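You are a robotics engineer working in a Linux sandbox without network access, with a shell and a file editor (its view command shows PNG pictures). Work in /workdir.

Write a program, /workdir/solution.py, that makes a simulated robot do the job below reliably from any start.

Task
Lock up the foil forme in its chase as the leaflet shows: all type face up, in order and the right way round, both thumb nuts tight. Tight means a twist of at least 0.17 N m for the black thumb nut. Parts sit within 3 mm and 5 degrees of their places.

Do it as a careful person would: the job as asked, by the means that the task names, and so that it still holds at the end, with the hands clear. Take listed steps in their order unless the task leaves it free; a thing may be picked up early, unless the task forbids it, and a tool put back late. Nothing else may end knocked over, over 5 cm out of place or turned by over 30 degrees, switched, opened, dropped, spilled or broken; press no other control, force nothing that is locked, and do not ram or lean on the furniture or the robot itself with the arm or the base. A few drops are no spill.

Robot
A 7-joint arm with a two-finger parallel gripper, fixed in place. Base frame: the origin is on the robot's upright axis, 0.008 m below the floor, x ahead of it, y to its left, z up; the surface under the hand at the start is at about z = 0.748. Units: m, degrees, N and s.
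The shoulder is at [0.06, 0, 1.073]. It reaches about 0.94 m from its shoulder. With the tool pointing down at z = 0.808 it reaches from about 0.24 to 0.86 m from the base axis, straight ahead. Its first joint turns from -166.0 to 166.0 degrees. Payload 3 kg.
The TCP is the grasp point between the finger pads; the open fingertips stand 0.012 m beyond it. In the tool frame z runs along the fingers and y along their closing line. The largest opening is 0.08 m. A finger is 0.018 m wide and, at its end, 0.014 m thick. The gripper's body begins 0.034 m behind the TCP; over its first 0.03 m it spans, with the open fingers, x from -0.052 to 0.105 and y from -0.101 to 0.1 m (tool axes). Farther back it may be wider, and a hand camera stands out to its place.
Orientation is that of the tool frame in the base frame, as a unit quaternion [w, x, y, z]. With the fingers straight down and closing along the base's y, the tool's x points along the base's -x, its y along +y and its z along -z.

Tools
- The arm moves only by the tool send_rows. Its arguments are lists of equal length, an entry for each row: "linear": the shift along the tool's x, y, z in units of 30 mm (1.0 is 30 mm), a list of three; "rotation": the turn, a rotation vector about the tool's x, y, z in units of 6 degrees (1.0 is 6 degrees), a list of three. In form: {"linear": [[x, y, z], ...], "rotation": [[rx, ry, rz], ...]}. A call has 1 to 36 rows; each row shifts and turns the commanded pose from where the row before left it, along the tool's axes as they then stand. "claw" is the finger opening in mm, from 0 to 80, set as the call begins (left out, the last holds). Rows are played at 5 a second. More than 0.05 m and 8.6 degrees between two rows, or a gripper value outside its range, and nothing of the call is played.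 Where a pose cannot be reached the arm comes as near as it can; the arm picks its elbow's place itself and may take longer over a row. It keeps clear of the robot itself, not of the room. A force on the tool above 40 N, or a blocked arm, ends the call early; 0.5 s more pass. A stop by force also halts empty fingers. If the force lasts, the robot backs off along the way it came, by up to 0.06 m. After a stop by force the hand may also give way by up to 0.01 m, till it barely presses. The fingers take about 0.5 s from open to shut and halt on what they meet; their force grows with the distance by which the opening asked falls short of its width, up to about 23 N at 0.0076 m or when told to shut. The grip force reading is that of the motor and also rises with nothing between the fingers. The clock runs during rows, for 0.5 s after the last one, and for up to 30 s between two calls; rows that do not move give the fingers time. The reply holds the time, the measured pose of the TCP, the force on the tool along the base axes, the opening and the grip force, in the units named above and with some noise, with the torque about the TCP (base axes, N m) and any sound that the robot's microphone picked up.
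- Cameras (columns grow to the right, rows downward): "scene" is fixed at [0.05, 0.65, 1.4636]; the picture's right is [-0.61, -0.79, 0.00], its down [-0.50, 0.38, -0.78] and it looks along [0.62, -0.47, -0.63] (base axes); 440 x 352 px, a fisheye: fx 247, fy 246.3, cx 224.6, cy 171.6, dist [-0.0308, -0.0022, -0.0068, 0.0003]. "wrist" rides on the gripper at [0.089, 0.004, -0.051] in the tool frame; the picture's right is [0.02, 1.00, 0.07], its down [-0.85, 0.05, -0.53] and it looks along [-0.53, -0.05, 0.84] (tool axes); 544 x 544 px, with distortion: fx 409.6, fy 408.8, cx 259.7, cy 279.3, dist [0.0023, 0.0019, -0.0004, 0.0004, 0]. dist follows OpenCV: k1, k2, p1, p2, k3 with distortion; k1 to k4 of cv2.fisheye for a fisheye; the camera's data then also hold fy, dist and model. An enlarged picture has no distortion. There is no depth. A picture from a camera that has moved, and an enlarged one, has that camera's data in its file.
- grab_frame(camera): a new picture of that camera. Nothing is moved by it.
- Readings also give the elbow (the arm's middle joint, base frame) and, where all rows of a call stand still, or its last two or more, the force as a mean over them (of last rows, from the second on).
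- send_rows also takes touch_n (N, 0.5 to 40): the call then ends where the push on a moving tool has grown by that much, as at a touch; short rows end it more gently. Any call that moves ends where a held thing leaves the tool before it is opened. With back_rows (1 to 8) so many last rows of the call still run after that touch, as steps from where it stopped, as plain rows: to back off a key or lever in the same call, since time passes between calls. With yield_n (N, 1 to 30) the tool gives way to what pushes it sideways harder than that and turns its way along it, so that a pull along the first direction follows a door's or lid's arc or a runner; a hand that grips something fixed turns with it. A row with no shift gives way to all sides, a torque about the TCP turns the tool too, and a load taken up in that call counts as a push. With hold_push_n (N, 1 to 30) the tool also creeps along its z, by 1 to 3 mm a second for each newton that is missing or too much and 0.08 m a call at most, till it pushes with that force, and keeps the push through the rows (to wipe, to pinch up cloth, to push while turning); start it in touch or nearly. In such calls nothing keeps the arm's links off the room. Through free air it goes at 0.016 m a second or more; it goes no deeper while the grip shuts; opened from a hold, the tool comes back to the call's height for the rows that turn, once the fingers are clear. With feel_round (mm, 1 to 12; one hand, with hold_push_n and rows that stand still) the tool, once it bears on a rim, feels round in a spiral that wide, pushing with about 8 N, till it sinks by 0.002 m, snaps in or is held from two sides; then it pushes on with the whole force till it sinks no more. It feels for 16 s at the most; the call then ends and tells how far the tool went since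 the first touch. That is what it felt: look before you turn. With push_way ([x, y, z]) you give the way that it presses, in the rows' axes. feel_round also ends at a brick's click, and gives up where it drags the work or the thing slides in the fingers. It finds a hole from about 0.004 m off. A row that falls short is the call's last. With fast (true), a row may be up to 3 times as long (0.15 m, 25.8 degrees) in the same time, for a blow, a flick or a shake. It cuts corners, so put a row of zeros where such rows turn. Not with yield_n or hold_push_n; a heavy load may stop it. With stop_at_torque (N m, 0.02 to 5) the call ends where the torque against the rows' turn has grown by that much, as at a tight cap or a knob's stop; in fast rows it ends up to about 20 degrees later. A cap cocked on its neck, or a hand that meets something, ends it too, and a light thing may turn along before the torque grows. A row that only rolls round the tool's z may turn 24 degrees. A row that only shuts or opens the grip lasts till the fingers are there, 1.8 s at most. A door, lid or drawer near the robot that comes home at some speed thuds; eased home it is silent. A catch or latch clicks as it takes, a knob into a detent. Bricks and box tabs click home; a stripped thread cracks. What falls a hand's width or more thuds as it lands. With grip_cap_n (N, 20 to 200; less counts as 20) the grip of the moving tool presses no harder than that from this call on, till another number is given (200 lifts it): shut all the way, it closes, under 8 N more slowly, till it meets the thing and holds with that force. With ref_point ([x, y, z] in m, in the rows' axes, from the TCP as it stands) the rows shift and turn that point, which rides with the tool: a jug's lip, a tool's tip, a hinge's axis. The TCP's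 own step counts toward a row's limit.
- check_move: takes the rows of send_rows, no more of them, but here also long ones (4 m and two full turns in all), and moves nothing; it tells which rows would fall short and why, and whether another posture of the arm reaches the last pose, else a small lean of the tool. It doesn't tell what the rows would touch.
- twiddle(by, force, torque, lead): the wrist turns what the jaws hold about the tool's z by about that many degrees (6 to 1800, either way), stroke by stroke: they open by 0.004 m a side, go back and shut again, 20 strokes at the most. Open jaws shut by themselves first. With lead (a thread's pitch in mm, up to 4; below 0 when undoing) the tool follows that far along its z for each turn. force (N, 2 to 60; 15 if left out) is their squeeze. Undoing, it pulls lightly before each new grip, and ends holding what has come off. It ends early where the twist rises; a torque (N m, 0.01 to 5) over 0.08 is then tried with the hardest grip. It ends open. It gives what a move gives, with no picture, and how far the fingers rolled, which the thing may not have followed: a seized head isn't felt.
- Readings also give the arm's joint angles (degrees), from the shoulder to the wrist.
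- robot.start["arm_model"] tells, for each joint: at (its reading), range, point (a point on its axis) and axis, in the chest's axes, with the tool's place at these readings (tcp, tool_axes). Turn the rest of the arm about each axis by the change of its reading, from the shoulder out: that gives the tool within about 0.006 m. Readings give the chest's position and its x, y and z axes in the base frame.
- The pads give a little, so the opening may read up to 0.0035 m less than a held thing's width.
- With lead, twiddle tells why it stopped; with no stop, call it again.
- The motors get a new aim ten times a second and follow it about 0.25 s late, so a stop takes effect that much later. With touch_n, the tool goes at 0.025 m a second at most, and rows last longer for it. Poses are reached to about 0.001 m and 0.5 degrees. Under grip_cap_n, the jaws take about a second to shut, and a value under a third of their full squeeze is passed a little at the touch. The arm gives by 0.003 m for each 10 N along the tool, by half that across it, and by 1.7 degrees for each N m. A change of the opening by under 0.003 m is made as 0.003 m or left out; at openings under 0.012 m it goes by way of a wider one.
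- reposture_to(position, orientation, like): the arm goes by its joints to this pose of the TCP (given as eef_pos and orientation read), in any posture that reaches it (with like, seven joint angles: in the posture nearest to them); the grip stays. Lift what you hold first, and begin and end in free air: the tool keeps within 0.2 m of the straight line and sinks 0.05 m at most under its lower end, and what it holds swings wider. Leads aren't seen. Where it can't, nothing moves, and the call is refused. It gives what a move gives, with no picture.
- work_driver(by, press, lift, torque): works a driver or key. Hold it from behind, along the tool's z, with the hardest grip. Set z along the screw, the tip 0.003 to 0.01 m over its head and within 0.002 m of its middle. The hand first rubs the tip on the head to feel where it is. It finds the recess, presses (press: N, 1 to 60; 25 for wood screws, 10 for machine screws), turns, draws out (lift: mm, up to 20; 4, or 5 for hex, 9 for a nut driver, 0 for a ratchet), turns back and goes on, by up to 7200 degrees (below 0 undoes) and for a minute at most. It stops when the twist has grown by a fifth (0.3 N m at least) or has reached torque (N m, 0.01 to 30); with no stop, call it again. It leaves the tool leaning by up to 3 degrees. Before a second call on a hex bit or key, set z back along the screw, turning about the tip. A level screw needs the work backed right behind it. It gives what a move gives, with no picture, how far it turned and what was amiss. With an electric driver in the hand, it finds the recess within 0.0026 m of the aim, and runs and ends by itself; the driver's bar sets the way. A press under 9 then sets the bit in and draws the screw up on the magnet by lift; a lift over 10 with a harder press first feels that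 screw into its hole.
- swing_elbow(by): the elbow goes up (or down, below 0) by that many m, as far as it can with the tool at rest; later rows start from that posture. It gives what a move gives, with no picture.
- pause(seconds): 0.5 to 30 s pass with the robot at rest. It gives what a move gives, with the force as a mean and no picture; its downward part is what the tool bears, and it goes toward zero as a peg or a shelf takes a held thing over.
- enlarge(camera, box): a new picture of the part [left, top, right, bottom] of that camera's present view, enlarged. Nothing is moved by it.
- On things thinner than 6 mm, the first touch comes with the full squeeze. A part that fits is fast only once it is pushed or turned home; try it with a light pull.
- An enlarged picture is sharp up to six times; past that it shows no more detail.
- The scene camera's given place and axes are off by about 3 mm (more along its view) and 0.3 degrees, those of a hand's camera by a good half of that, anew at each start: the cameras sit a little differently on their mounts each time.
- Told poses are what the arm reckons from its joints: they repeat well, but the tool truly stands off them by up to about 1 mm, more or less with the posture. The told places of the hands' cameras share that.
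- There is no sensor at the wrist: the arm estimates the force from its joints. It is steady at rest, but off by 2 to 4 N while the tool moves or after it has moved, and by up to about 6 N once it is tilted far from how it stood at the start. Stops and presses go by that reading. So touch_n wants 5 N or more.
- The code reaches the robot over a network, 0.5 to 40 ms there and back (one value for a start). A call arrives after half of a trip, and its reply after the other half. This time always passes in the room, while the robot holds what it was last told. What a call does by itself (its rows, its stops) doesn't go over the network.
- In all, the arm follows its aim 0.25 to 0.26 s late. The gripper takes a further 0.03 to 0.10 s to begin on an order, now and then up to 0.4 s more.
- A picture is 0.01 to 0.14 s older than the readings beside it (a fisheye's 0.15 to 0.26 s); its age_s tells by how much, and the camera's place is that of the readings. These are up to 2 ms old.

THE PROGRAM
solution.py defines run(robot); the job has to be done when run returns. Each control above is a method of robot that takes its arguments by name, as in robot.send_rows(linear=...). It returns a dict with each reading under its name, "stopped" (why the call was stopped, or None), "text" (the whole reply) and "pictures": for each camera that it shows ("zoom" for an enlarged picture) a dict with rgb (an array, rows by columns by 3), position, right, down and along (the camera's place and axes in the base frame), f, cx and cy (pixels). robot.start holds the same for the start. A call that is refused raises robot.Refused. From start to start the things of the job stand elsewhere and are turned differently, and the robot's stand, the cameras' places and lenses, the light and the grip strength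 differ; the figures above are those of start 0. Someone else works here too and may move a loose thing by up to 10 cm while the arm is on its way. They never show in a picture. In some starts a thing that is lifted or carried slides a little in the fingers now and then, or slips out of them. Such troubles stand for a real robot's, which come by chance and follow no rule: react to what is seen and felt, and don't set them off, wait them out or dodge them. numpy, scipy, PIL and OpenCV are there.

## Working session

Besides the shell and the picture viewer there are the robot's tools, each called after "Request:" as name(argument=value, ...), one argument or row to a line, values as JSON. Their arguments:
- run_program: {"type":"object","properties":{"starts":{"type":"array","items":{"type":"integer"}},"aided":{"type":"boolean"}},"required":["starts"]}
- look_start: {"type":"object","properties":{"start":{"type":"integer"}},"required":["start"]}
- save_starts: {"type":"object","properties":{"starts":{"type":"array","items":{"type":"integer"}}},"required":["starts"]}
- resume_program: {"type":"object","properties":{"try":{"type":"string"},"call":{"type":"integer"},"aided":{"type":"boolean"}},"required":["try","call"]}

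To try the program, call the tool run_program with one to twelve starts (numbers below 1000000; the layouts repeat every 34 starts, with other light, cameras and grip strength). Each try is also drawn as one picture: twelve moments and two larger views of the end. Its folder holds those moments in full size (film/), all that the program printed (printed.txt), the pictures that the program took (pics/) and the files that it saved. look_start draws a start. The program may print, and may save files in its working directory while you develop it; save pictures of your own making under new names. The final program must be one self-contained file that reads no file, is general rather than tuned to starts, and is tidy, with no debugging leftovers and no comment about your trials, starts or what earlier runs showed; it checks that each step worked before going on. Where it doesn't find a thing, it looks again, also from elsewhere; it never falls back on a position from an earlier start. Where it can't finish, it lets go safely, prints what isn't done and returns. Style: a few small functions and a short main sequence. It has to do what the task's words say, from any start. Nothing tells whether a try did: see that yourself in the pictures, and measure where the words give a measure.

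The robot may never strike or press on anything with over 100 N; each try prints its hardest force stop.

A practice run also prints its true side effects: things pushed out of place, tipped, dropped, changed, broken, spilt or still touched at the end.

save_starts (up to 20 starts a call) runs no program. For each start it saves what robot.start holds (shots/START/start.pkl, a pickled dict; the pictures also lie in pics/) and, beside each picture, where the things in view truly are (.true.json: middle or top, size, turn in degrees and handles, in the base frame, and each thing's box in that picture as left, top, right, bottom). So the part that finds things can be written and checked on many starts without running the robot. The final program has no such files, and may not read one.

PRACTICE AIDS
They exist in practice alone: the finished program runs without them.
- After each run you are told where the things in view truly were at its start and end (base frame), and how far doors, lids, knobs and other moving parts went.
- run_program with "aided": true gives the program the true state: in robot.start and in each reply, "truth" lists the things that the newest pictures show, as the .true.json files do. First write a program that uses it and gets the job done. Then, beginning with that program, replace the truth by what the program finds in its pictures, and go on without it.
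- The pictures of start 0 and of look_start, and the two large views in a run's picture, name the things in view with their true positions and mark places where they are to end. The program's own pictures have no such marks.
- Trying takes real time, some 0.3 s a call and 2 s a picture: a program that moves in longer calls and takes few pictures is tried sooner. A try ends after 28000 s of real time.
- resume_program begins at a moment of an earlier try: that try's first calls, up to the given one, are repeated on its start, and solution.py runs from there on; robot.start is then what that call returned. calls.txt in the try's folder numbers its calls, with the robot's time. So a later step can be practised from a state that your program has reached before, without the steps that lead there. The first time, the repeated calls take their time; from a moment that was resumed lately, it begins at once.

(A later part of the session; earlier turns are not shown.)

```bash
cd /workdir && cat src/d_survey.py src/e_bench.py
```

```text
# ---------------------------------------------------------------- getting to know the bench

TABLE = 0.742
WIDEST_BEARING = 105.0
# The camera's distance from the robot, its height over the table and its pitch from straight down.
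SURVEY_ARCS = ((0.42, 0.44, 15.0), (0.62, 0.42, 18.0))
OUTWARD_ARC = (0.47, 0.38, 52.0)


def look_round(arm, table, bearings, radius, height, pitch):
    """Pictures from along an arc around the robot."""
    for bearing in bearings:
        eye = arm.shoulder * [1, 1, 0] + radius * level(bearing) + (table + height) * UP
        if abs(bearing) < WIDEST_BEARING and arm.swing(arm.camera_pose(eye, bearing, pitch)):
            yield arm.look()


def middle_of(view, table):
    """The middle of the part of the table that a picture shows."""
    along = view.axes[:, 2]
    return view.eye + along * (table - view.eye[2]) / along[2] + 0.08 * level(heading(along))


def find_chase(arm, table):
    """Sweeps the bench till the chase shows."""
    ahead = arm.bearing(arm.pose.pos)
    bearings = ahead - np.copysign(1, ahead - 20) * np.array([0, 25, 50, -25, -50, 75, 100, 125, -75])
    for arc in SURVEY_ARCS:
        for view in look_round(arm, table, bearings, *arc):
            grid, colours, seen = top_view(view, middle_of(view, table) + FLOOR * UP, 0.4, 4 * MM)
            image = telltale("chase", colours / np.median(colours))
            for _, point, angle in matches("chase", grid, image, seen, 4 * MM, 0.6):
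                chase = Thing(point - FLOOR * UP, turn("z", angle), "chase")
                if view.sees(chase.corners()).mean() > 0.7:
                    chase = fit([view], chase, (6, 4, 2.5, 1.2), unknowns=4)
                    if chase.score > 0.55:
                        return chase
    raise Trouble("the chase is not to be seen")


def circle_chase(arm, chase):
    """Pictures of the chase from all sides."""
    views = []
    for side, pitch in ((0, 5), (-80, 25), (0, 40), (80, 25), (170, 15)):
        yaw = arm.bearing(chase.pos) + side
        pose = arm.camera_pose(chase.pos - 0.3 * tool_down(yaw, pitch)[:, 2], yaw, pitch + 4)
        if arm.reaches(pose) and arm.swing(pose):
            views.append(arm.look())
    for height in (0.25, 0.13):
        arm.go(Pose(chase.pos + height * UP, tool_down(arm.bearing(chase.pos))))
        views.append(arm.look())
    return views


def head_up(views, chase):
    """Of the chase's two like turns, the one that has the studs where the pictures show them."""
    def stud_contrast(guess):
        spots = guess.world(STUDS - 5 * MM * UP)[:, None] + (np.indices((9, 9, 1)).reshape(3, -1).T - [4, 4, 0]) * 0.0015
        return np.mean([np.log(view.sample(view.project(spots)).mean(-1) + 20).std(1) for view in views])

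    return max((chase, chase.slid(0, 0, 180)), key=stud_contrast)


def calibrate(arm, views, chase, table=None):
    """Finds the chase's pose together with the error of the camera's mount; table is its felt height."""
    for span in (6, 4, 2.5, 1.2, 1):
        marks = [edge_marks(view, chase, span * MM) for view in views]

        def misses(change):
            moved = chase.slid(*change[6:])
            for view in views:
                view.correct(change[:6] * MM)
            felt = [] if table is None else np.repeat(0.5 * (moved.pos[2] - table) / MM, 50)
            return np.concatenate([miss(moved) * weight for miss, weight in marks] + [0.1 * change[:6], felt])

        start = np.r_[arm.camera_error / MM, np.zeros(4)]
        change = least_squares(misses, start, loss="cauchy", f_scale=max(0.4, span / 3)).x
        misses(change)
        arm.camera_error, chase = change[:6] * MM, chase.slid(*change[6:])
    return chase


def feel_table(arm, chase):
    """The table's height, from a touch on the floor of the chase."""
    floor = Pose(chase.pos + (FLOOR + FINGERTIP) * UP, arm.pose.rot)
    arm.claw(0.0)
    if not arm.touch(floor, -UP, before=0.008, beyond=0.01):
        raise Trouble("the floor of the chase is not where it seemed to be")
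    table = arm.pose.pos[2] - FLOOR - FINGERTIP
    arm.rise(0.25)
    arm.claw(WIDEST)
    return table


def table_colour(views, chase):
    ring = chase.corners(0.02)[[0, 2, 6, 4]]
    ring = np.linspace(ring, np.roll(ring, 1, 0), 12).reshape(-1, 3)
    return np.median(np.vstack([view.sample(view.project(ring)[None])[0][view.sees(ring, [chase])]
                                for view in views]), 0)




def agreed(finds, wanted):
    """The finds from several pictures that bear each other out, no more of a kind than are wanted."""
    votes = {thing: sum(other.score - 0.55 for other in finds
                        if other.kind == thing.kind and np.linalg.norm(other.pos - thing.pos) < 0.005)
             for thing in best_of(finds)}
    parts = []
    for thing in sorted(votes, key=votes.get, reverse=True):
        if votes[thing] > 0.27 and sum(part.kind == thing.kind for part in parts) < wanted.count(thing.kind):
            parts.append(thing)
    return parts


CARRY = 0.04


class Bench:
    """What is known of the bench. Set parts are kept in the chase's frame, a held part in the tool's."""

    def __init__(self, arm):
        self.arm = arm
        chase = find_chase(arm, TABLE)
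        views = circle_chase(arm, chase)
        chase = head_up(views, calibrate(arm, views, chase))
        self.chase = calibrate(arm, views, chase, feel_table(arm, chase))
        self.table = self.chase.pos[2]
        self.white = table_colour(views, self.chase)
        self.loose, self.set, self.held, self.blocked, self.surveys = [], [], None, [], 0
        bearings = arm.bearing(self.chase.pos) + np.arange(50, -51, -10)
        self.tall = tall_things(list(look_round(arm, self.table, bearings, *OUTWARD_ARC)), self.table)
        self.loose = self.survey()
        self.area = Delaunay(np.vstack([thing.corners()[:, :2] for thing in self.loose + [self.chase]]))

    def survey(self):
        """Looks over the whole bench for the loose parts, each time from other spots."""
        bearings = self.arm.bearing(self.chase.pos) + np.arange(-60, 61, 20) + wrap(7.0 * self.surveys, 20.0)
        wanted = [place.kind for place in PLACES[len(self.set):]]
        self.surveys += 1
        finds = []
        for arc, way in zip(SURVEY_ARCS + (OUTWARD_ARC,), (1, -1, 1)):
            if arc != OUTWARD_ARC or len(agreed(finds, wanted)) < len(wanted):
                for view in look_round(self.arm, self.table, bearings[::way], *arc):
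                    finds += self.parts_in(view, sorted(set(wanted)))
        return agreed(finds, wanted)

    def look_again(self, keen):
        """Surveys anew, and examines every part that is not simply where it was."""
        found, doubtful = self.survey(), {part.kind for part in self.loose if not (part.score and self.ready(part))}
        astray = []
        for old in sorted(self.loose, key=lambda part: part.score):
            if same := [part for part in found if part.kind == old.kind and old.score and self.ready(old)
                        and sits(part, old, 0.004)]:
                found.remove(same[0])
                self.swap(old, same[0])
            else:
                astray.append(old)
        self.loose = [part.guessed if part in astray else part for part in self.loose]
        for old in sorted(astray, key=lambda part: part.kind not in TYPE or part.kind in doubtful):
            hints = [part for part in found if part.kind == old.kind]
            hints = [part for part in hints if not any(same_spot(part, other) for other in self.loose if other.score)]
            if hints and old.kind in TYPE and old.kind not in doubtful:
                self.swap(old, hints[0])
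            else:
                seen = filter(None, (self.examine(hint, keen) for hint in hints[:1] + [old]))
                self.swap(old, next(seen, (hints + [old])[0]))
        for part in found:
            count = sum(other.kind == part.kind for other in self.loose + self.set)
            if count < sum(place.kind == part.kind for place in PLACES):
                self.loose += [] if any(same_spot(part, other) for other in self.loose) else [part]

    def swap(self, old, *new):
        """Takes the loose part at old's spot off the list, and puts others on."""
        self.loose.remove(min(self.loose, key=lambda part: np.linalg.norm(part.pos - old.pos) + (part.kind != old.kind)))
        self.loose += new

    def ready(self, part):
        """Whether a loose part stands face up on the table."""
        return part.face_up and part.lean < 1.0 and part.pos[2] < self.table + 0.003

    def remoteness(self, part):
        """How far from the robot the nearest spot lies by which a part can be held."""
        lever = max(part.size[0] / 2 - 0.03, 0.0)
        return min(np.linalg.norm((part.world([x, 0.0, 0.0]) - self.arm.shoulder)[:2]) for x in (-lever, lever))

    def ground(self, point):
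        """The spot under a point, on the table or on the floor of the chase."""
        return np.r_[point[:2], self.table + FLOOR * (self.chase.distance(point) < 0)]

    def examine(self, hint, keen=False):
        """Finds out from all sides how a part near hint lies; None if it isn't there. Keen allows for dull metal."""
        known = [thing for thing in self.things() if thing.score]
        views = self.circle(hint.top, 0.28, 0.0)
        if len(views) < 3:
            return None
        hunt = Hunt(views, hint, self.table, known + [self.chase], self.white)
        part = max(hunt.best(), hunt.best(), key=lambda thing: thing.score)
        if part.score < (0.66 if keen and part.kind in BORES else 0.75):
            return None
        if part.kind in FACES or part.kind == "quoin":
            part = with_face(self.circle(part.top, 0.22, 15.0, part.middle + 0.04 * LIES[:, 0]), part, known)
        elif np.allclose(part.size / MM, SIZES[part.kind]):
            part.lie = np.eye(3)
        part = part.on_lowest_side()
        propped = min(part.distance(thing.skin()).min() for thing in known + [self.chase]) < 0.003
        raised = np.abs(part.corners()[::2, 2] - self.ground(part.pos)[2] + MM).max() > 0.005
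        if part.lean > 20.0 or part.pos[2] > self.table + 0.012 or propped and (part.lean > 5.0 or raised):
            return part.shifted(MM * UP)
        part = part.fallen_flat().resting_on(self.ground(part.middle))
        if part.kind not in TYPE or not part.face_up:
            return part
        finds = [thing for view in views for thing in detect(view, [part.kind], part.pos, 0.035, self.white)]
        return next(iter(agreed(finds, [part.kind])), None)

    def parts_in(self, view, kinds):
        """The loose parts that a picture shows on the table and on the floor of the chase."""
        parts = [thing for thing in detect(view, kinds, middle_of(view, self.table), 0.4, self.white)
                 if self.chase.distance(thing.pos) > 0 and np.linalg.norm((thing.pos - self.arm.shoulder)[:2]) < 1.02]
        if view.sees(self.chase.corners()).mean() > 0.7:
            parts += [thing for thing in detect(view, kinds, self.chase.pos + FLOOR * UP, 0.16, self.white)
                      if self.chase.distance(thing.pos) < 0
                      and not any(same_spot(thing, self.chase @ part) for part in self.set)]
        return parts

    def things(self, without=None):
        things = [self.chase @ part for part in self.set] + self.loose
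        return [thing for thing in things if without is None or np.linalg.norm(thing.pos - without.pos) > 0.008]

    def obstacles(self, without=None):
        return np.vstack([self.tall, self.chase.skin()] + [thing.skin() for thing in self.things(without)])

    def room(self, obstacles, pose, gap):
        """The hand's clearance at a pose; below zero where it can't go, or can't come and go."""
        arm, back = self.arm, pose.slid(0, 0, 0, -50)
        if not arm.reaches(pose) or hand_bottom(pose, gap) < self.table + 0.5 * MM:
            return -1.0
        if any(np.abs(pose.pos - old.pos).max() < 0.004 and np.abs(pose.rot - old.rot).max() < 0.1 for old in self.blocked):
            return -1.0
        if pose.rot[2, 2] > -0.96:
            way = (back, back.shifted(0.04 * UP), pose.shifted(0.04 * UP))
            inward = pose.rot[:, 2] @ level(arm.bearing(pose.pos)) < -0.5
            if inward or not all(arm.reaches(near, 0.0) and hand_clearance(self.tall, near, gap) > 0 for near in way):
                return -1.0
        return hand_clearance(obstacles, pose, gap)

    def passes(self, obstacles, pose):
        """Whether the hand and its load are high enough at a pose, and keep off these obstacles."""
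        if self.held:
            load = (pose @ self.held).on_lowest_side()
            lowest = load.corners()[:, 2].min()
            if lowest < self.table + CARRY or np.any(load.distance(obstacles[obstacles[:, 2] > lowest - 0.008]) < 0.008):
                return False
        return (hand_bottom(pose, self.arm.gap) > self.table + CARRY
                and hand_clearance(obstacles, pose, self.arm.gap) > 0.008)

    def travel(self, goal):
        """Goes up, across and down to a pose, as low as is safe; a tilted hand goes upright if it has to."""
        arm, obstacles = self.arm, self.obstacles()
        obstacles = obstacles[obstacles[:, 2] > self.table + CARRY - 0.008]
        if self.held and arm.gap < SHUT:
            raise Trouble(f"the {self.held.kind} has slipped out")
        arm.lift_elbow(self.table + 0.3)
        upright = not all(arm.reaches(pose, 0.0) for pose in arm.line(arm.pose, goal, 0.02)[2:-3])
        for height in self.table + np.array([0.055, 0.061, 0.075, 0.1, 0.14, 0.18, 0.22, 0.28, 0.36]):
            route = [pose.shifted(max(height - pose.pos[2], 0.0) * UP) for pose in (arm.pose, goal)]
            route[1:1] = [arm.upright(pose) for pose in route if upright]
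            if all(self.passes(obstacles, pose) for leg in zip(route, route[1:]) for pose in arm.line(*leg, 0.02)):
                break
        arm.go(*route, goal)

    def see_chase(self):
        """Brings the chase's pose up to date, if enough of its frame shows from where the hand is."""
        view, others = self.arm.look(), self.things() + [self.arm.pose @ part for part in [self.held] if part]
        if view.sees(self.chase.world(outline(self.chase, view.eye)[0]), others).sum() < 60:
            return
        chase = max((fit([view], self.chase, spans, others) for spans in ((1.5, 0.8), (3, 1.5, 0.8))),
                    key=lambda thing: thing.score)
        if chase.score < 0.5:
            raise Trouble("the chase is no longer where it was")
        if chase.score > 0.75:
            self.chase = chase

    def seek_chase(self):
        """Looks at the chase from above, and searches for it if it has been moved."""
        arm = self.arm
        for attempt in range(2):
            self.travel(arm.viewpoint(self.chase.pos, tool_down(arm.bearing(self.chase.pos)), 0.33))
            arm.claw(WIDEST)
            chase = fit([arm.look()], self.chase, (6, 4, 2.5, 1.2), self.things())
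            if chase.score > 0.7:
                self.chase = chase
                return
            found = find_chase(arm, self.table)
            found = found.shifted((self.table - found.pos[2]) * UP)
            self.chase = min(twins(found), key=lambda twin: abs(wrap(twin.yaw - self.chase.yaw)))
        raise Trouble("the chase is not to be seen")

    def see(self, part):
        """Takes a close look at a part from where the hand is."""
        view, others, fits = self.arm.look(part.corners(0.015)), self.things(without=part), []
        for y, x in itertools.product((0, 3.5, -3.5, 7, -7), (0, 3.5, -3.5)):
            fits.append(fit([view], part.slid(x, y), (3, 2, 1.2, 0.6), others))
            if fits[-1].score > 0.78:
                break
        seen = max(fits, key=lambda thing: thing.score)
        if seen.score < 0.55:
            raise Trouble(f"the {part.kind} is not where it was thought to be")
        return seen

    def follow(self, part):
        """Looks where a loose part has really got to that was pushed to about this spot."""
        arm, others = self.arm, self.things(without=part)
        poses = [arm.viewpoint(part.top, tool_down(arm.bearing(part.pos), tilt), 0.3) for tilt in (0, 8, 16, 24)]
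        self.travel(max(poses, key=lambda pose: self.room(self.tall, pose, WIDEST)))
        arm.claw(WIDEST)
        finds = [thing for thing in detect(arm.look(), [part.kind], part.pos, 0.14, self.white)
                 if not any(same_spot(thing, other) for other in others)]
        if not finds:
            raise Trouble(f"the {part.kind} is not where it was pushed to")
        self.swap(part, finds[0])

    def circle(self, target, distance, tilt, points=None):
        """Pictures of a spot from all sides that there is room on."""
        arm, obstacles, views = self.arm, self.obstacles(), []
        sides = np.arange(-100, 200, 58)[::1 if arm.wrist(arm.pose)[0] > -45.0 else -1]
        for yaw in arm.bearing(target) + sides:
            poses = [arm.viewpoint(target, tool_down(yaw, tilt + more), distance) for more in (0, -10, 10, -20, -30, -45)]
            poses = [pose for pose in poses if self.room(obstacles, pose, WIDEST) > 0.01 and arm.wrist(pose)[2] > 18.0]
            if poses:
                with contextlib.suppress(FellShort):
                    self.travel(poses[0])
                if arm.gap < 0.07:
                    arm.claw(WIDEST)
                views.append(arm.look(points))
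        return views
```

```bash
cd /workdir && cat src/f_handle.py
```

```text
# ---------------------------------------------------------------- planning grips

# A brass rule swings in the fingers when it is held farther from its middle than this (mm).
LEVER = 40
RAKES = ("red", "green", "reglet")


def grip_width(part, grip):
    return min(np.abs(grip.rot[:, 1]) @ part.size, part.size.max() if part.kind == "nut" else 1.0)


def grip_height(height, rot, tip):
    """How far over its underside a part is held, so that the fingertips stay at least tip above that."""
    return max(height - 0.014, tip + np.abs(rot[2]) @ [0.009, 0.0, FINGERTIP])


def clear_of(part, poses):
    """Of the hand poses in a part's frame, those in which only the fingers can touch it."""
    skin = part.local(part.skin())
    return [pose for pose in poses if hand_clearance(skin, pose, WIDEST) > -2 * MM]


def grips(part, turns, offsets=(0,), tilts=(0,), tip=None):
    """Hand poses in a part's frame: turned about it, offset (mm) along it, and tilted about the closing line."""
    tip = tip or (7.5 if part.size[2] > 0.02 else 2.0) * MM
    poses = [Pose(np.array([offset * MM, 0.0, 0.0]), tool_down(angle, tilt))
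             for tilt in tilts for offset in offsets for angle in turns if part.kind != "rule" or abs(offset) <= LEVER]
    return clear_of(part, [pose.shifted(grip_height(part.size[2], pose.rot, tip) * UP) for pose in poses])


def any_grips(part, tip=None):
    """All grips by which a part can be lifted, the surest first."""
    tilts = (0, 15, -15, 30, -30, 42, -42)
    if part.size[0] > WIDEST:
        return grips(part, (0, 180), (0, 20, -20, 40, -40, 58, -58), tilts, tip)
    ends = grips(part, (0, 180), (20, -20), tilts, tip) if part.size[0] > 0.05 else []
    return grips(part, range(0, 360, 30 if part.kind == "nut" and part.face_up else 90), (0,), tilts, tip) + ends


def lifts(part):
    """The ways to move a part without turning it over: how it is held at the end, and the grips for that."""
    flat = part.fallen_flat()
    flat = flat.shifted(part.middle - flat.middle)
    for tip in (None, part.size[2] - 0.007):
        yield flat, any_grips(part, tip)
        if part.lean > 5.0:
            yield part, [part.inverse @ flat @ grip for grip in any_grips(part, tip)]


def tipped(part):
    """A rule as it comes to lean when a hand that is rolled to reach farther shuts on it."""
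    pivot = Pose(part.world(0.015 * UP), part.rot)
    return [Pose(pivot.pos + 0.0001 * abs(angle) * UP, part.rot @ turn("x", angle)) @ (pivot.inverse @ part)
            for angle in (10, -10, 17, -17, 24, -24) if part.kind == "rule" and part.face_up and part.lean < 1.0]


def quarters(part):
    """How many quarter turns in the fingers it takes to get a part face up."""
    if part.face_up:
        return 0
    return 1 if 0.0 < np.abs(np.cross(UP, part.lie[:, 2])) @ part.size < WIDEST else 2


def turnings(part):
    """The ways to turn a part a quarter nearer to face up; it may be left to drop the last bit by itself.

    A bar goes by way of standing on end, held near its middle so that it doesn't swing in the fingers.
    """
    flat, height = part.fallen_flat(), min(part.size[2], 0.1)
    for side in range(0, 360, 90):
        axis, length = np.cross(level(side), UP), np.abs(level(side)) @ part.size
        quarter = Rotation.from_rotvec(90 * axis, degrees=True).as_matrix().round()
        if quarters(part.lying(quarter @ part.lie)) < quarters(part) and np.abs(axis) @ part.size < WIDEST:
            angle = 90.0 - (max(length, height) < 0.04) * min(0.55 * heading((length, height)), 0.9 / height, 28.0)
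            tilts = sorted(range(12, 79, 6), key=lambda tilt: abs(tilt - angle / 2))
            rots = [rot for tilt in tilts for rot in (tool_down(side, -tilt), tool_down(side + 180, tilt))]
            poses = [Pose((grip_height(min(length, 0.1), quarter @ rot, 0.002) - length / 2) * level(side)
                          + grip_height(height, rot, 0.002) * UP, rot) for rot in rots]
            yield (replace(flat, rot=flat.rot @ Rotation.from_rotvec(angle * axis, degrees=True).as_matrix()),
                   clear_of(part, poses))


def twins(part):
    """The part in each turn in which it looks the same."""
    return [part.slid(0, 0, angle) for angle in range(0, 360, SYMMETRY[part.kind] if part.face_up else 360)]


def plan_pick(bench, obstacles, part, options):
    """Of the options (grip, spot to set the part down), the first with ample room, else the roomiest.

    Gives the part in the turn to take it in, the grip, the opening and the spot; None if no option has room.
    """
    best, most = None, 0.7 * MM
    for rank, (grip, spot) in enumerate(options):
        width = grip_width(part, grip)
        there = bench.room(obstacles, spot @ grip, width + 0.004)
        for twin, spare in itertools.product(twins(part), (0.012, 0.005)) if there > MM and width < 0.068 else []:
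            room = min(bench.room(obstacles, twin @ grip, width + spare), spare / 4) - 1e-6 * rank
            if room > most:
                best, most = (twin, grip, width + spare, spot), room
    return best


def lies_free(bench, obstacles, spot, margin):
    """Whether a part at that spot would lie on the table and keep a margin to everything else."""
    low = obstacles[obstacles[:, 2] < bench.table + 0.05]
    return np.all(bench.area.find_simplex(spot.corners(-0.005)[:, :2]) >= 0) and spot.distance(low).min() > margin


def free_spots(bench, obstacles, part):
    """Spots in easy reach where a part, leaning as it does, can be set on the table; the nearest first."""
    base = bench.arm.shoulder * [1, 1, 0] + bench.table * UP
    nearest = 0.52 if part.fallen_flat().height > 0.1 else 0.44
    points = np.array([base + radius * level(bearing) for radius in np.arange(nearest, 0.77, 0.02)
                       for bearing in np.arange(-WIDEST_BEARING, WIDEST_BEARING, 1.2 / radius)])
    points = points[(bench.area.find_simplex(points[:, :2]) >= 0) & (bench.chase.distance(points) > 0)]
    points = points[np.linalg.norm(points - part.pos, axis=1).argsort()]
    around = KDTree(obstacles[obstacles[:, 2] < bench.table + 0.05, :2]).query(points[:, :2])[0]
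    part = part.resting_on(np.zeros(3))
    flat = part.fallen_flat()
    for margin in (0.024, 0.008):
        for point, angle in itertools.product(points[around > margin + flat.size[:2].min() / 2], range(0, 360, 30)):
            there = Pose(point, turn("z", angle))
            if lies_free(bench, obstacles, there @ flat, margin):
                yield there @ part


def usable(bench, obstacles, part, posed, options):
    """The grips that have room at a part, and keep the hand off the table when the part is set down as posed."""
    posed = posed.resting_on(np.zeros(3))
    return (grip for grip in options if hand_bottom(posed @ grip, grip_width(part, grip)) > MM
            and plan_pick(bench, obstacles, part, [(grip, part)]))


def possible(bench, obstacles, part, ways):
    return any(any(usable(bench, obstacles, part, *way)) for way in ways(part))


def plan_move(bench, obstacles, part, ways, good):
    """A plan to bring a part to a good spot in one of these ways; None if there is none."""
    for posed, options in ways(part):
        options = list(usable(bench, obstacles, part, posed, options))
        for rank, spot in enumerate(free_spots(bench, obstacles, posed) if options else []):
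            if rank < 150 or rank % 11 == 0:
                fitting = [(grip, spot) for grip in options if bench.arm.wrist(spot @ grip)[1] > 0.37]
                if good(spot.fallen_flat()) and (plan := plan_pick(bench, obstacles, part, fitting)):
                    return plan
    return None


def presses(part, yaws, tilts):
    """Poses in which the shut fingertips bear on the middle of a part's top."""
    middle = part.world(part.height * UP) + 0.01 * np.tan(np.radians(part.lean)) * UP
    return [Pose(middle, tool_down(yaw, tilt)).slid(-9 * np.sign(tilt), 0, 0, -FINGERTIP / MM)
            for tilt in tilts for yaw in yaws]


def plan_drag(bench, obstacles, part, good):
    """The press and the shift that draw a part to a good spot by the shortest free way; None if there is none.

    A narrow bar is drawn only lengthwise, since it would tip over otherwise.
    """
    bearing = bench.arm.bearing(part.pos)
    poses = [pose for pose in presses(part, bearing + np.arange(0, 360, 15), (0, 15, -15, -30, -42))
             if bench.room(obstacles, pose, 0.0) > 2 * MM]
    low = obstacles[obstacles[:, 2] < bench.table + 0.04]

    def leeway(spot):
        return spot.distance(low[spot.local(low)[:, 2] > 0.003]).min(initial=1.0)

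    def follows(pose, shift):
        stops = [pose.shifted(share * shift) for share in (0.25, 0.5, 0.75, 1.0)]
        return all(hand_clearance(obstacles, stop, 0.0) > 2 * MM and bench.arm.reaches(stop, -10.0) for stop in stops)

    ways = [-level(bearing + side) for side in sorted(range(-165, 181, 15), key=abs)]
    ways += [level(part.yaw + side) for side in range(0, 360, 90)]
    ways = [way for way in ways if part.size[1] > 0.015 or abs(way @ part.rot[:, 1]) * part.size[2] < 0.005]
    margin, shifts = min(leeway(part) - MM, 3 * MM), []
    for length in np.arange(0.01, 0.16, 0.01) if poses else []:
        ways = [way for way in ways if leeway(part.shifted(length * way)) > margin]
        shifts += [length * way for way in ways]
    for shift in shifts:
        spot = part.fallen_flat().resting_on(bench.ground(part.middle + shift))
        if lies_free(bench, obstacles, spot, margin) and good(spot) and good(spot.shifted(-0.008 * unit(shift))):
            if pose := next((pose for pose in poses if follows(pose, shift)), None):
                return pose, shift
    return None


def raked(part, rake, way):
    """Step by step, how far a rake has gone along a way, and about where its side has pushed a part."""
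    spread, front = part.size[:2] @ part.size[:2] / 14, rake.rot[:, 1] * np.sign(rake.rot[:, 1] @ way)
    for shift in np.arange(0.003, 0.15, 0.003)[:, None] * way:
        rim = part.skin()
        along, _, over = rake.local(rim - shift).T
        depths = (along < rake.size[0] / 2) * (over > 0.002) * (rake.size[1] / 2 - (rim - rake.pos - shift) @ front)
        lever = np.cross(rim[depths.argmax()] - part.pos, way)[2]
        gone = np.clip(depths.max(), 0.0, 0.006) / (1 + lever ** 2 / spread)
        part = part.shifted(gone * way).slid(0, 0, np.degrees(gone * lever / spread))
        yield shift, part


def rakes(bench, part, bar):
    """Ways to hold a bar aslant with its tip behind a part, dipped and rolled so that the arm reaches farther.

    Gives the bar as if it were not rolled, the bar itself, the way to draw it, and how sure a hold that is.
    """
    bar = replace(bar, pos=bar.size * [-0.5, 0.0, 0.0], rot=np.eye(3))
    for (dip, roll), side, slant, hold in itertools.product(((0, 0), (14, 20), (20, 40)), (1, -1),
                                                            range(25, 85, 6), (0.085, 0.05, 0.04, 0.032)):
        frame = Pose(part.pos, turn("z", bench.arm.bearing(part.pos) + side * slant))
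        rim = frame.local(part.skin()) * [1, side, 1]
        end = rim[:, 0].min() + hold
        tip = frame.world([end, side * (rim[rim[:, 0] < end + 0.008, 1].min() - 0.007 - bar.size[1] / 2), 0.003])
        dipped, rake = (Pose(tip, frame.rot @ turn("YX", (dip, -side * angle))) @ bar for angle in (0, roll))
        for skew in (0, 15):
            yield (dipped, rake.shifted((tip - rake.corners().min(0)) * UP), level(frame.yaw + side * (90 + skew)),
                   hold - 0.001 * (roll + skew))


def plan_stroke(bench, obstacles, part, bar):
    """The stroke by which a bar, held by its end, brings a part nearest.

    Gives the options (grip, the bar at the start), the shift, and the part after it; None if no stroke helps.
    """
    low, handles = obstacles[obstacles[:, 2] < bench.table + 0.06], grips(bar, (0, 180), (-60,), (15, -15, -30, -42))
    best, least = None, np.inf
    for dipped, rake, way, sureness in rakes(bench, part, bar):
        held = [grip for grip in handles if bench.room(obstacles, rake @ grip, bar.size[1]) > 2 * MM]
        near = low[dipped.local(low)[:, 2] > -0.003]
        for shift, moved in raked(part, dipped, way) if held else []:
            held = [grip for grip in held if bench.room(obstacles, (rake @ grip).shifted(shift), bar.size[1]) > 2 * MM]
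            leeway = min(dipped.distance(near - shift).min(initial=0.03), moved.distance(low).min())
            if not held or leeway < 0.005:
                break
            cost = max(bench.remoteness(moved), 0.83) - 0.1 * sureness - 0.4 * leeway
            if cost < least and bench.remoteness(moved) < bench.remoteness(part) - 0.015:
                best, least = ([(grip, rake) for grip in held], shift, moved), cost
    return best


# ---------------------------------------------------------------- handling parts

def holds(arm, width):
    return -0.0036 < arm.gap - width < 0.003


def pick(bench, part, grip, gap):
    """Takes a loose part and lifts it. A grip that turns out to be blocked is not tried again."""
    arm, ready = bench.arm, bench.ready(part)
    bench.blocked.append(pose := part @ grip)
    bench.travel(pose.slid(0, 0, 0, -100 if ready else -50))
    bench.blocked.pop()
    bench.blocked.append(pose := bench.see(part) @ grip if ready else pose)
    arm.go(pose.slid(0, 0, 0, -35), claw=gap / MM)
    arm.go(pose, step=0.005, touch_n=9)
    bench.blocked.pop()
    arm.claw(0.0)
    if not (holds(arm, grip_width(part, grip)) or part.lean > 5.0 and arm.gap > SHUT):
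        arm.claw(gap)
        arm.go(pose.slid(0, 0, 0, -35), step=0.012)
        raise Trouble(f"the fingers missed the {part.kind}")
    bench.swap(part)
    bench.held = (part @ grip).inverse @ (part if ready else part.guessed)
    arm.go(pose.shifted(0.03 * UP), step=0.012, **({} if ready else {"touch_n": 14}))


def let_go(bench):
    arm = bench.arm
    arm.claw(arm.gap + 0.004)
    bench.held = None
    arm.go(arm.pose.slid(0, 0, 0, -35), step=0.012)


def put_down(bench, spot):
    """Sets the held part on a free spot."""
    arm, pose, part = bench.arm, spot @ bench.held.inverse, spot.fallen_flat()
    bench.travel(pose.shifted(0.035 * UP))
    landed = arm.touch(pose, -UP, before=0.008, beyond=0.005) and arm.pose.pos[2] < pose.pos[2] + 0.007
    on_end = part.height > 0.05
    bench.loose.append(part if landed and arm.gap > SHUT and (bench.held.score or on_end) else part.guessed)
    let_go(bench)


def drag(bench, pose, shift):
    """Presses the shut fingers on top of a part, where they touch it at that pose, and draws it along."""
    arm = bench.arm
    bench.travel(pose.shifted(0.04 * UP))
    arm.claw(0.0)
    if not arm.touch(pose, -UP, beyond=0.007) or arm.pose.pos[2] > pose.pos[2] + 0.006:
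        raise Trouble("the part to be drawn along is not there")
    pressed = arm.pose.shifted(-0.003 * UP)
    arm.move(pressed, pressed.shifted(shift), step=0.004)
    arm.rise(0.04)


def carry_over(bench, part, ways, good):
    """Brings a loose part to a good spot in one of these ways. False if none is open."""
    if plan := plan_move(bench, bench.obstacles(without=part), part, ways, good):
        pick(bench, *plan[:3])
        put_down(bench, plan[3])
    return bool(plan)


def shift_part(bench, part, good):
    """Lifts a loose part over to a good spot, or else draws it toward one. False if there is no way."""
    if any(carry_over(bench, posed, lifts, good) for posed in [part] + tipped(part)):
        return True
    obstacles = bench.obstacles(without=part)
    liftable = functools.partial(possible, bench, obstacles, ways=lifts)
    plan = plan_drag(bench, obstacles, part, good) or not liftable(part) and plan_drag(bench, obstacles, part, liftable)
    if plan:
        pose, shift = plan
        bench.travel(pose.slid(0, 0, 0, -100 if bench.ready(part) else -50))
        seen = bench.see(part) if bench.ready(part) else part
        drag(bench, pose.shifted(seen.pos - part.pos), shift)
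        bench.swap(part, moved := seen.shifted(shift).guessed)
        if bench.ready(part):
            bench.follow(moved)
    return bool(plan)


def rake_in(bench, part):
    """Draws a part that lies out of reach nearer with a spare bar, and lays that back. False if there is no way."""
    arm, bars = bench.arm, [bar for bar in bench.loose if bar.kind in RAKES and bar is not part and bar.score]
    for bar in sorted(filter(bench.ready, bars), key=bench.remoteness):
        if not (stroke := plan_stroke(bench, bench.obstacles(without=part), part, bar)):
            continue
        options, shift, moved = stroke
        take = functools.partial(plan_pick, bench, bench.obstacles(without=bar), options=options)
        if plan := take(bar):
            bar, grip, gap, rake = plan
            pick(bench, bar, grip, gap)
            bench.travel((pose := rake @ grip).shifted(0.04 * UP))
            arm.go(pose, step=0.005, touch_n=9)
            bench.swap(part, moved.guessed)
            arm.move(pose.shifted(shift), step=0.004, touch_n=14)
            arm.move(arm.pose.shifted(-0.006 * unit(shift)), step=0.004)
            put_down(bench, bar)
            bench.follow(moved)
            return True
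        if carry_over(bench, bar, lifts, lambda spot: np.linalg.norm(spot.pos - part.pos) > 0.25 and take(spot)):
            return True
    return False


def make_room(bench, part, good):
    """Moves a part that can't be taken as it lies to a good spot, or else the nearest part that may be in its way."""
    if shift_part(bench, part, good):
        return True
    front = part.shifted(-0.02 * level(bench.arm.bearing(part.pos)))
    near = {other: front.distance(other.skin()).min() for other in bench.loose if other is not part and other.score}
    near = [other for other in sorted(near, key=near.get) if near[other] < 0.08]
    return (any(shift_part(bench, other, lambda spot: front.distance(spot.skin()).min() > 0.1) for other in near)
            or any(rake_in(bench, far) for far in [part] + near))


def tidy_up(bench):
    """Gets every loose part face up on the table."""
    for _ in range(16):
        part = min((part for part in bench.loose if not (part.score and bench.ready(part))),
                   key=lambda part: (part.score > 0, -part.middle[2]), default=None)
        if part is None:
            return
        obstacles = bench.obstacles(without=part)

        def good(spot):
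            stood_up = spot.height > 0.1 > part.height
            return bench.ready(spot) or possible(bench, obstacles, spot, lifts if stood_up else turnings)

        if not part.score:
            if not (seen := bench.examine(part)):
                raise Trouble(f"the {part.kind} is not to be found")
            bench.swap(part, seen)
        elif not (carry_over(bench, part, turnings, good) or make_room(bench, part, good)):
            break
    raise Trouble(f"the {part.kind} can't be stood face up")


def push(bench, part, way, distance):
    """Pushes a part in the chase from behind, about that far, until it stops. Gives how far it went."""
    arm, obstacles = bench.arm, bench.obstacles()
    length, width = np.abs(way @ part.rot) @ part.size, np.abs(np.cross(UP, way) @ part.rot) @ part.size
    tip = (7.5 if part.kind in TYPE else 3.0) * MM
    options = []
    for gap, angle, side in itertools.product((0.06, 0.0), (0, 90, 180, 270), (0, 3, -3, 6, -6)):
        if gap == 0.0 or width > WIDEST and angle % 180 == 0:
            behind = length / 2 + (0.014 if angle % 180 else 0.009)
            pose = Pose(part.pos - behind * way + side * MM * np.cross(UP, way) + (FINGERTIP + tip) * UP,
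                        tool_down(heading(way) + angle))
            start, end = pose.shifted(-0.004 * way), pose.shifted(distance * way)
            if min(bench.room(obstacles, start, gap), bench.room(bench.tall, end, gap)) > MM:
                roll = abs(arm.wrist(pose)[0] - arm.wrist(arm.pose)[0])
                options.append((roll + 50 * abs(side) - 9000 * gap, len(options), gap, start, end))
    if not options:
        raise Trouble(f"there is no room to push the {part.kind}")
    _, _, gap, start, end = min(options)
    bench.travel(start.shifted(0.05 * UP))
    arm.go(start.shifted(0.03 * UP), claw=gap / MM)
    arm.go(start, step=0.005, touch_n=9)
    arm.touch(end, way)
    clear = arm.pose.shifted(-0.003 * way)
    arm.go(clear)
    arm.go(clear, clear.shifted(0.05 * UP), step=0.012)
    return np.clip((clear.pos - start.pos) @ way - 0.001, 0.0, max(distance, 0.0) + 0.5 * MM)
```

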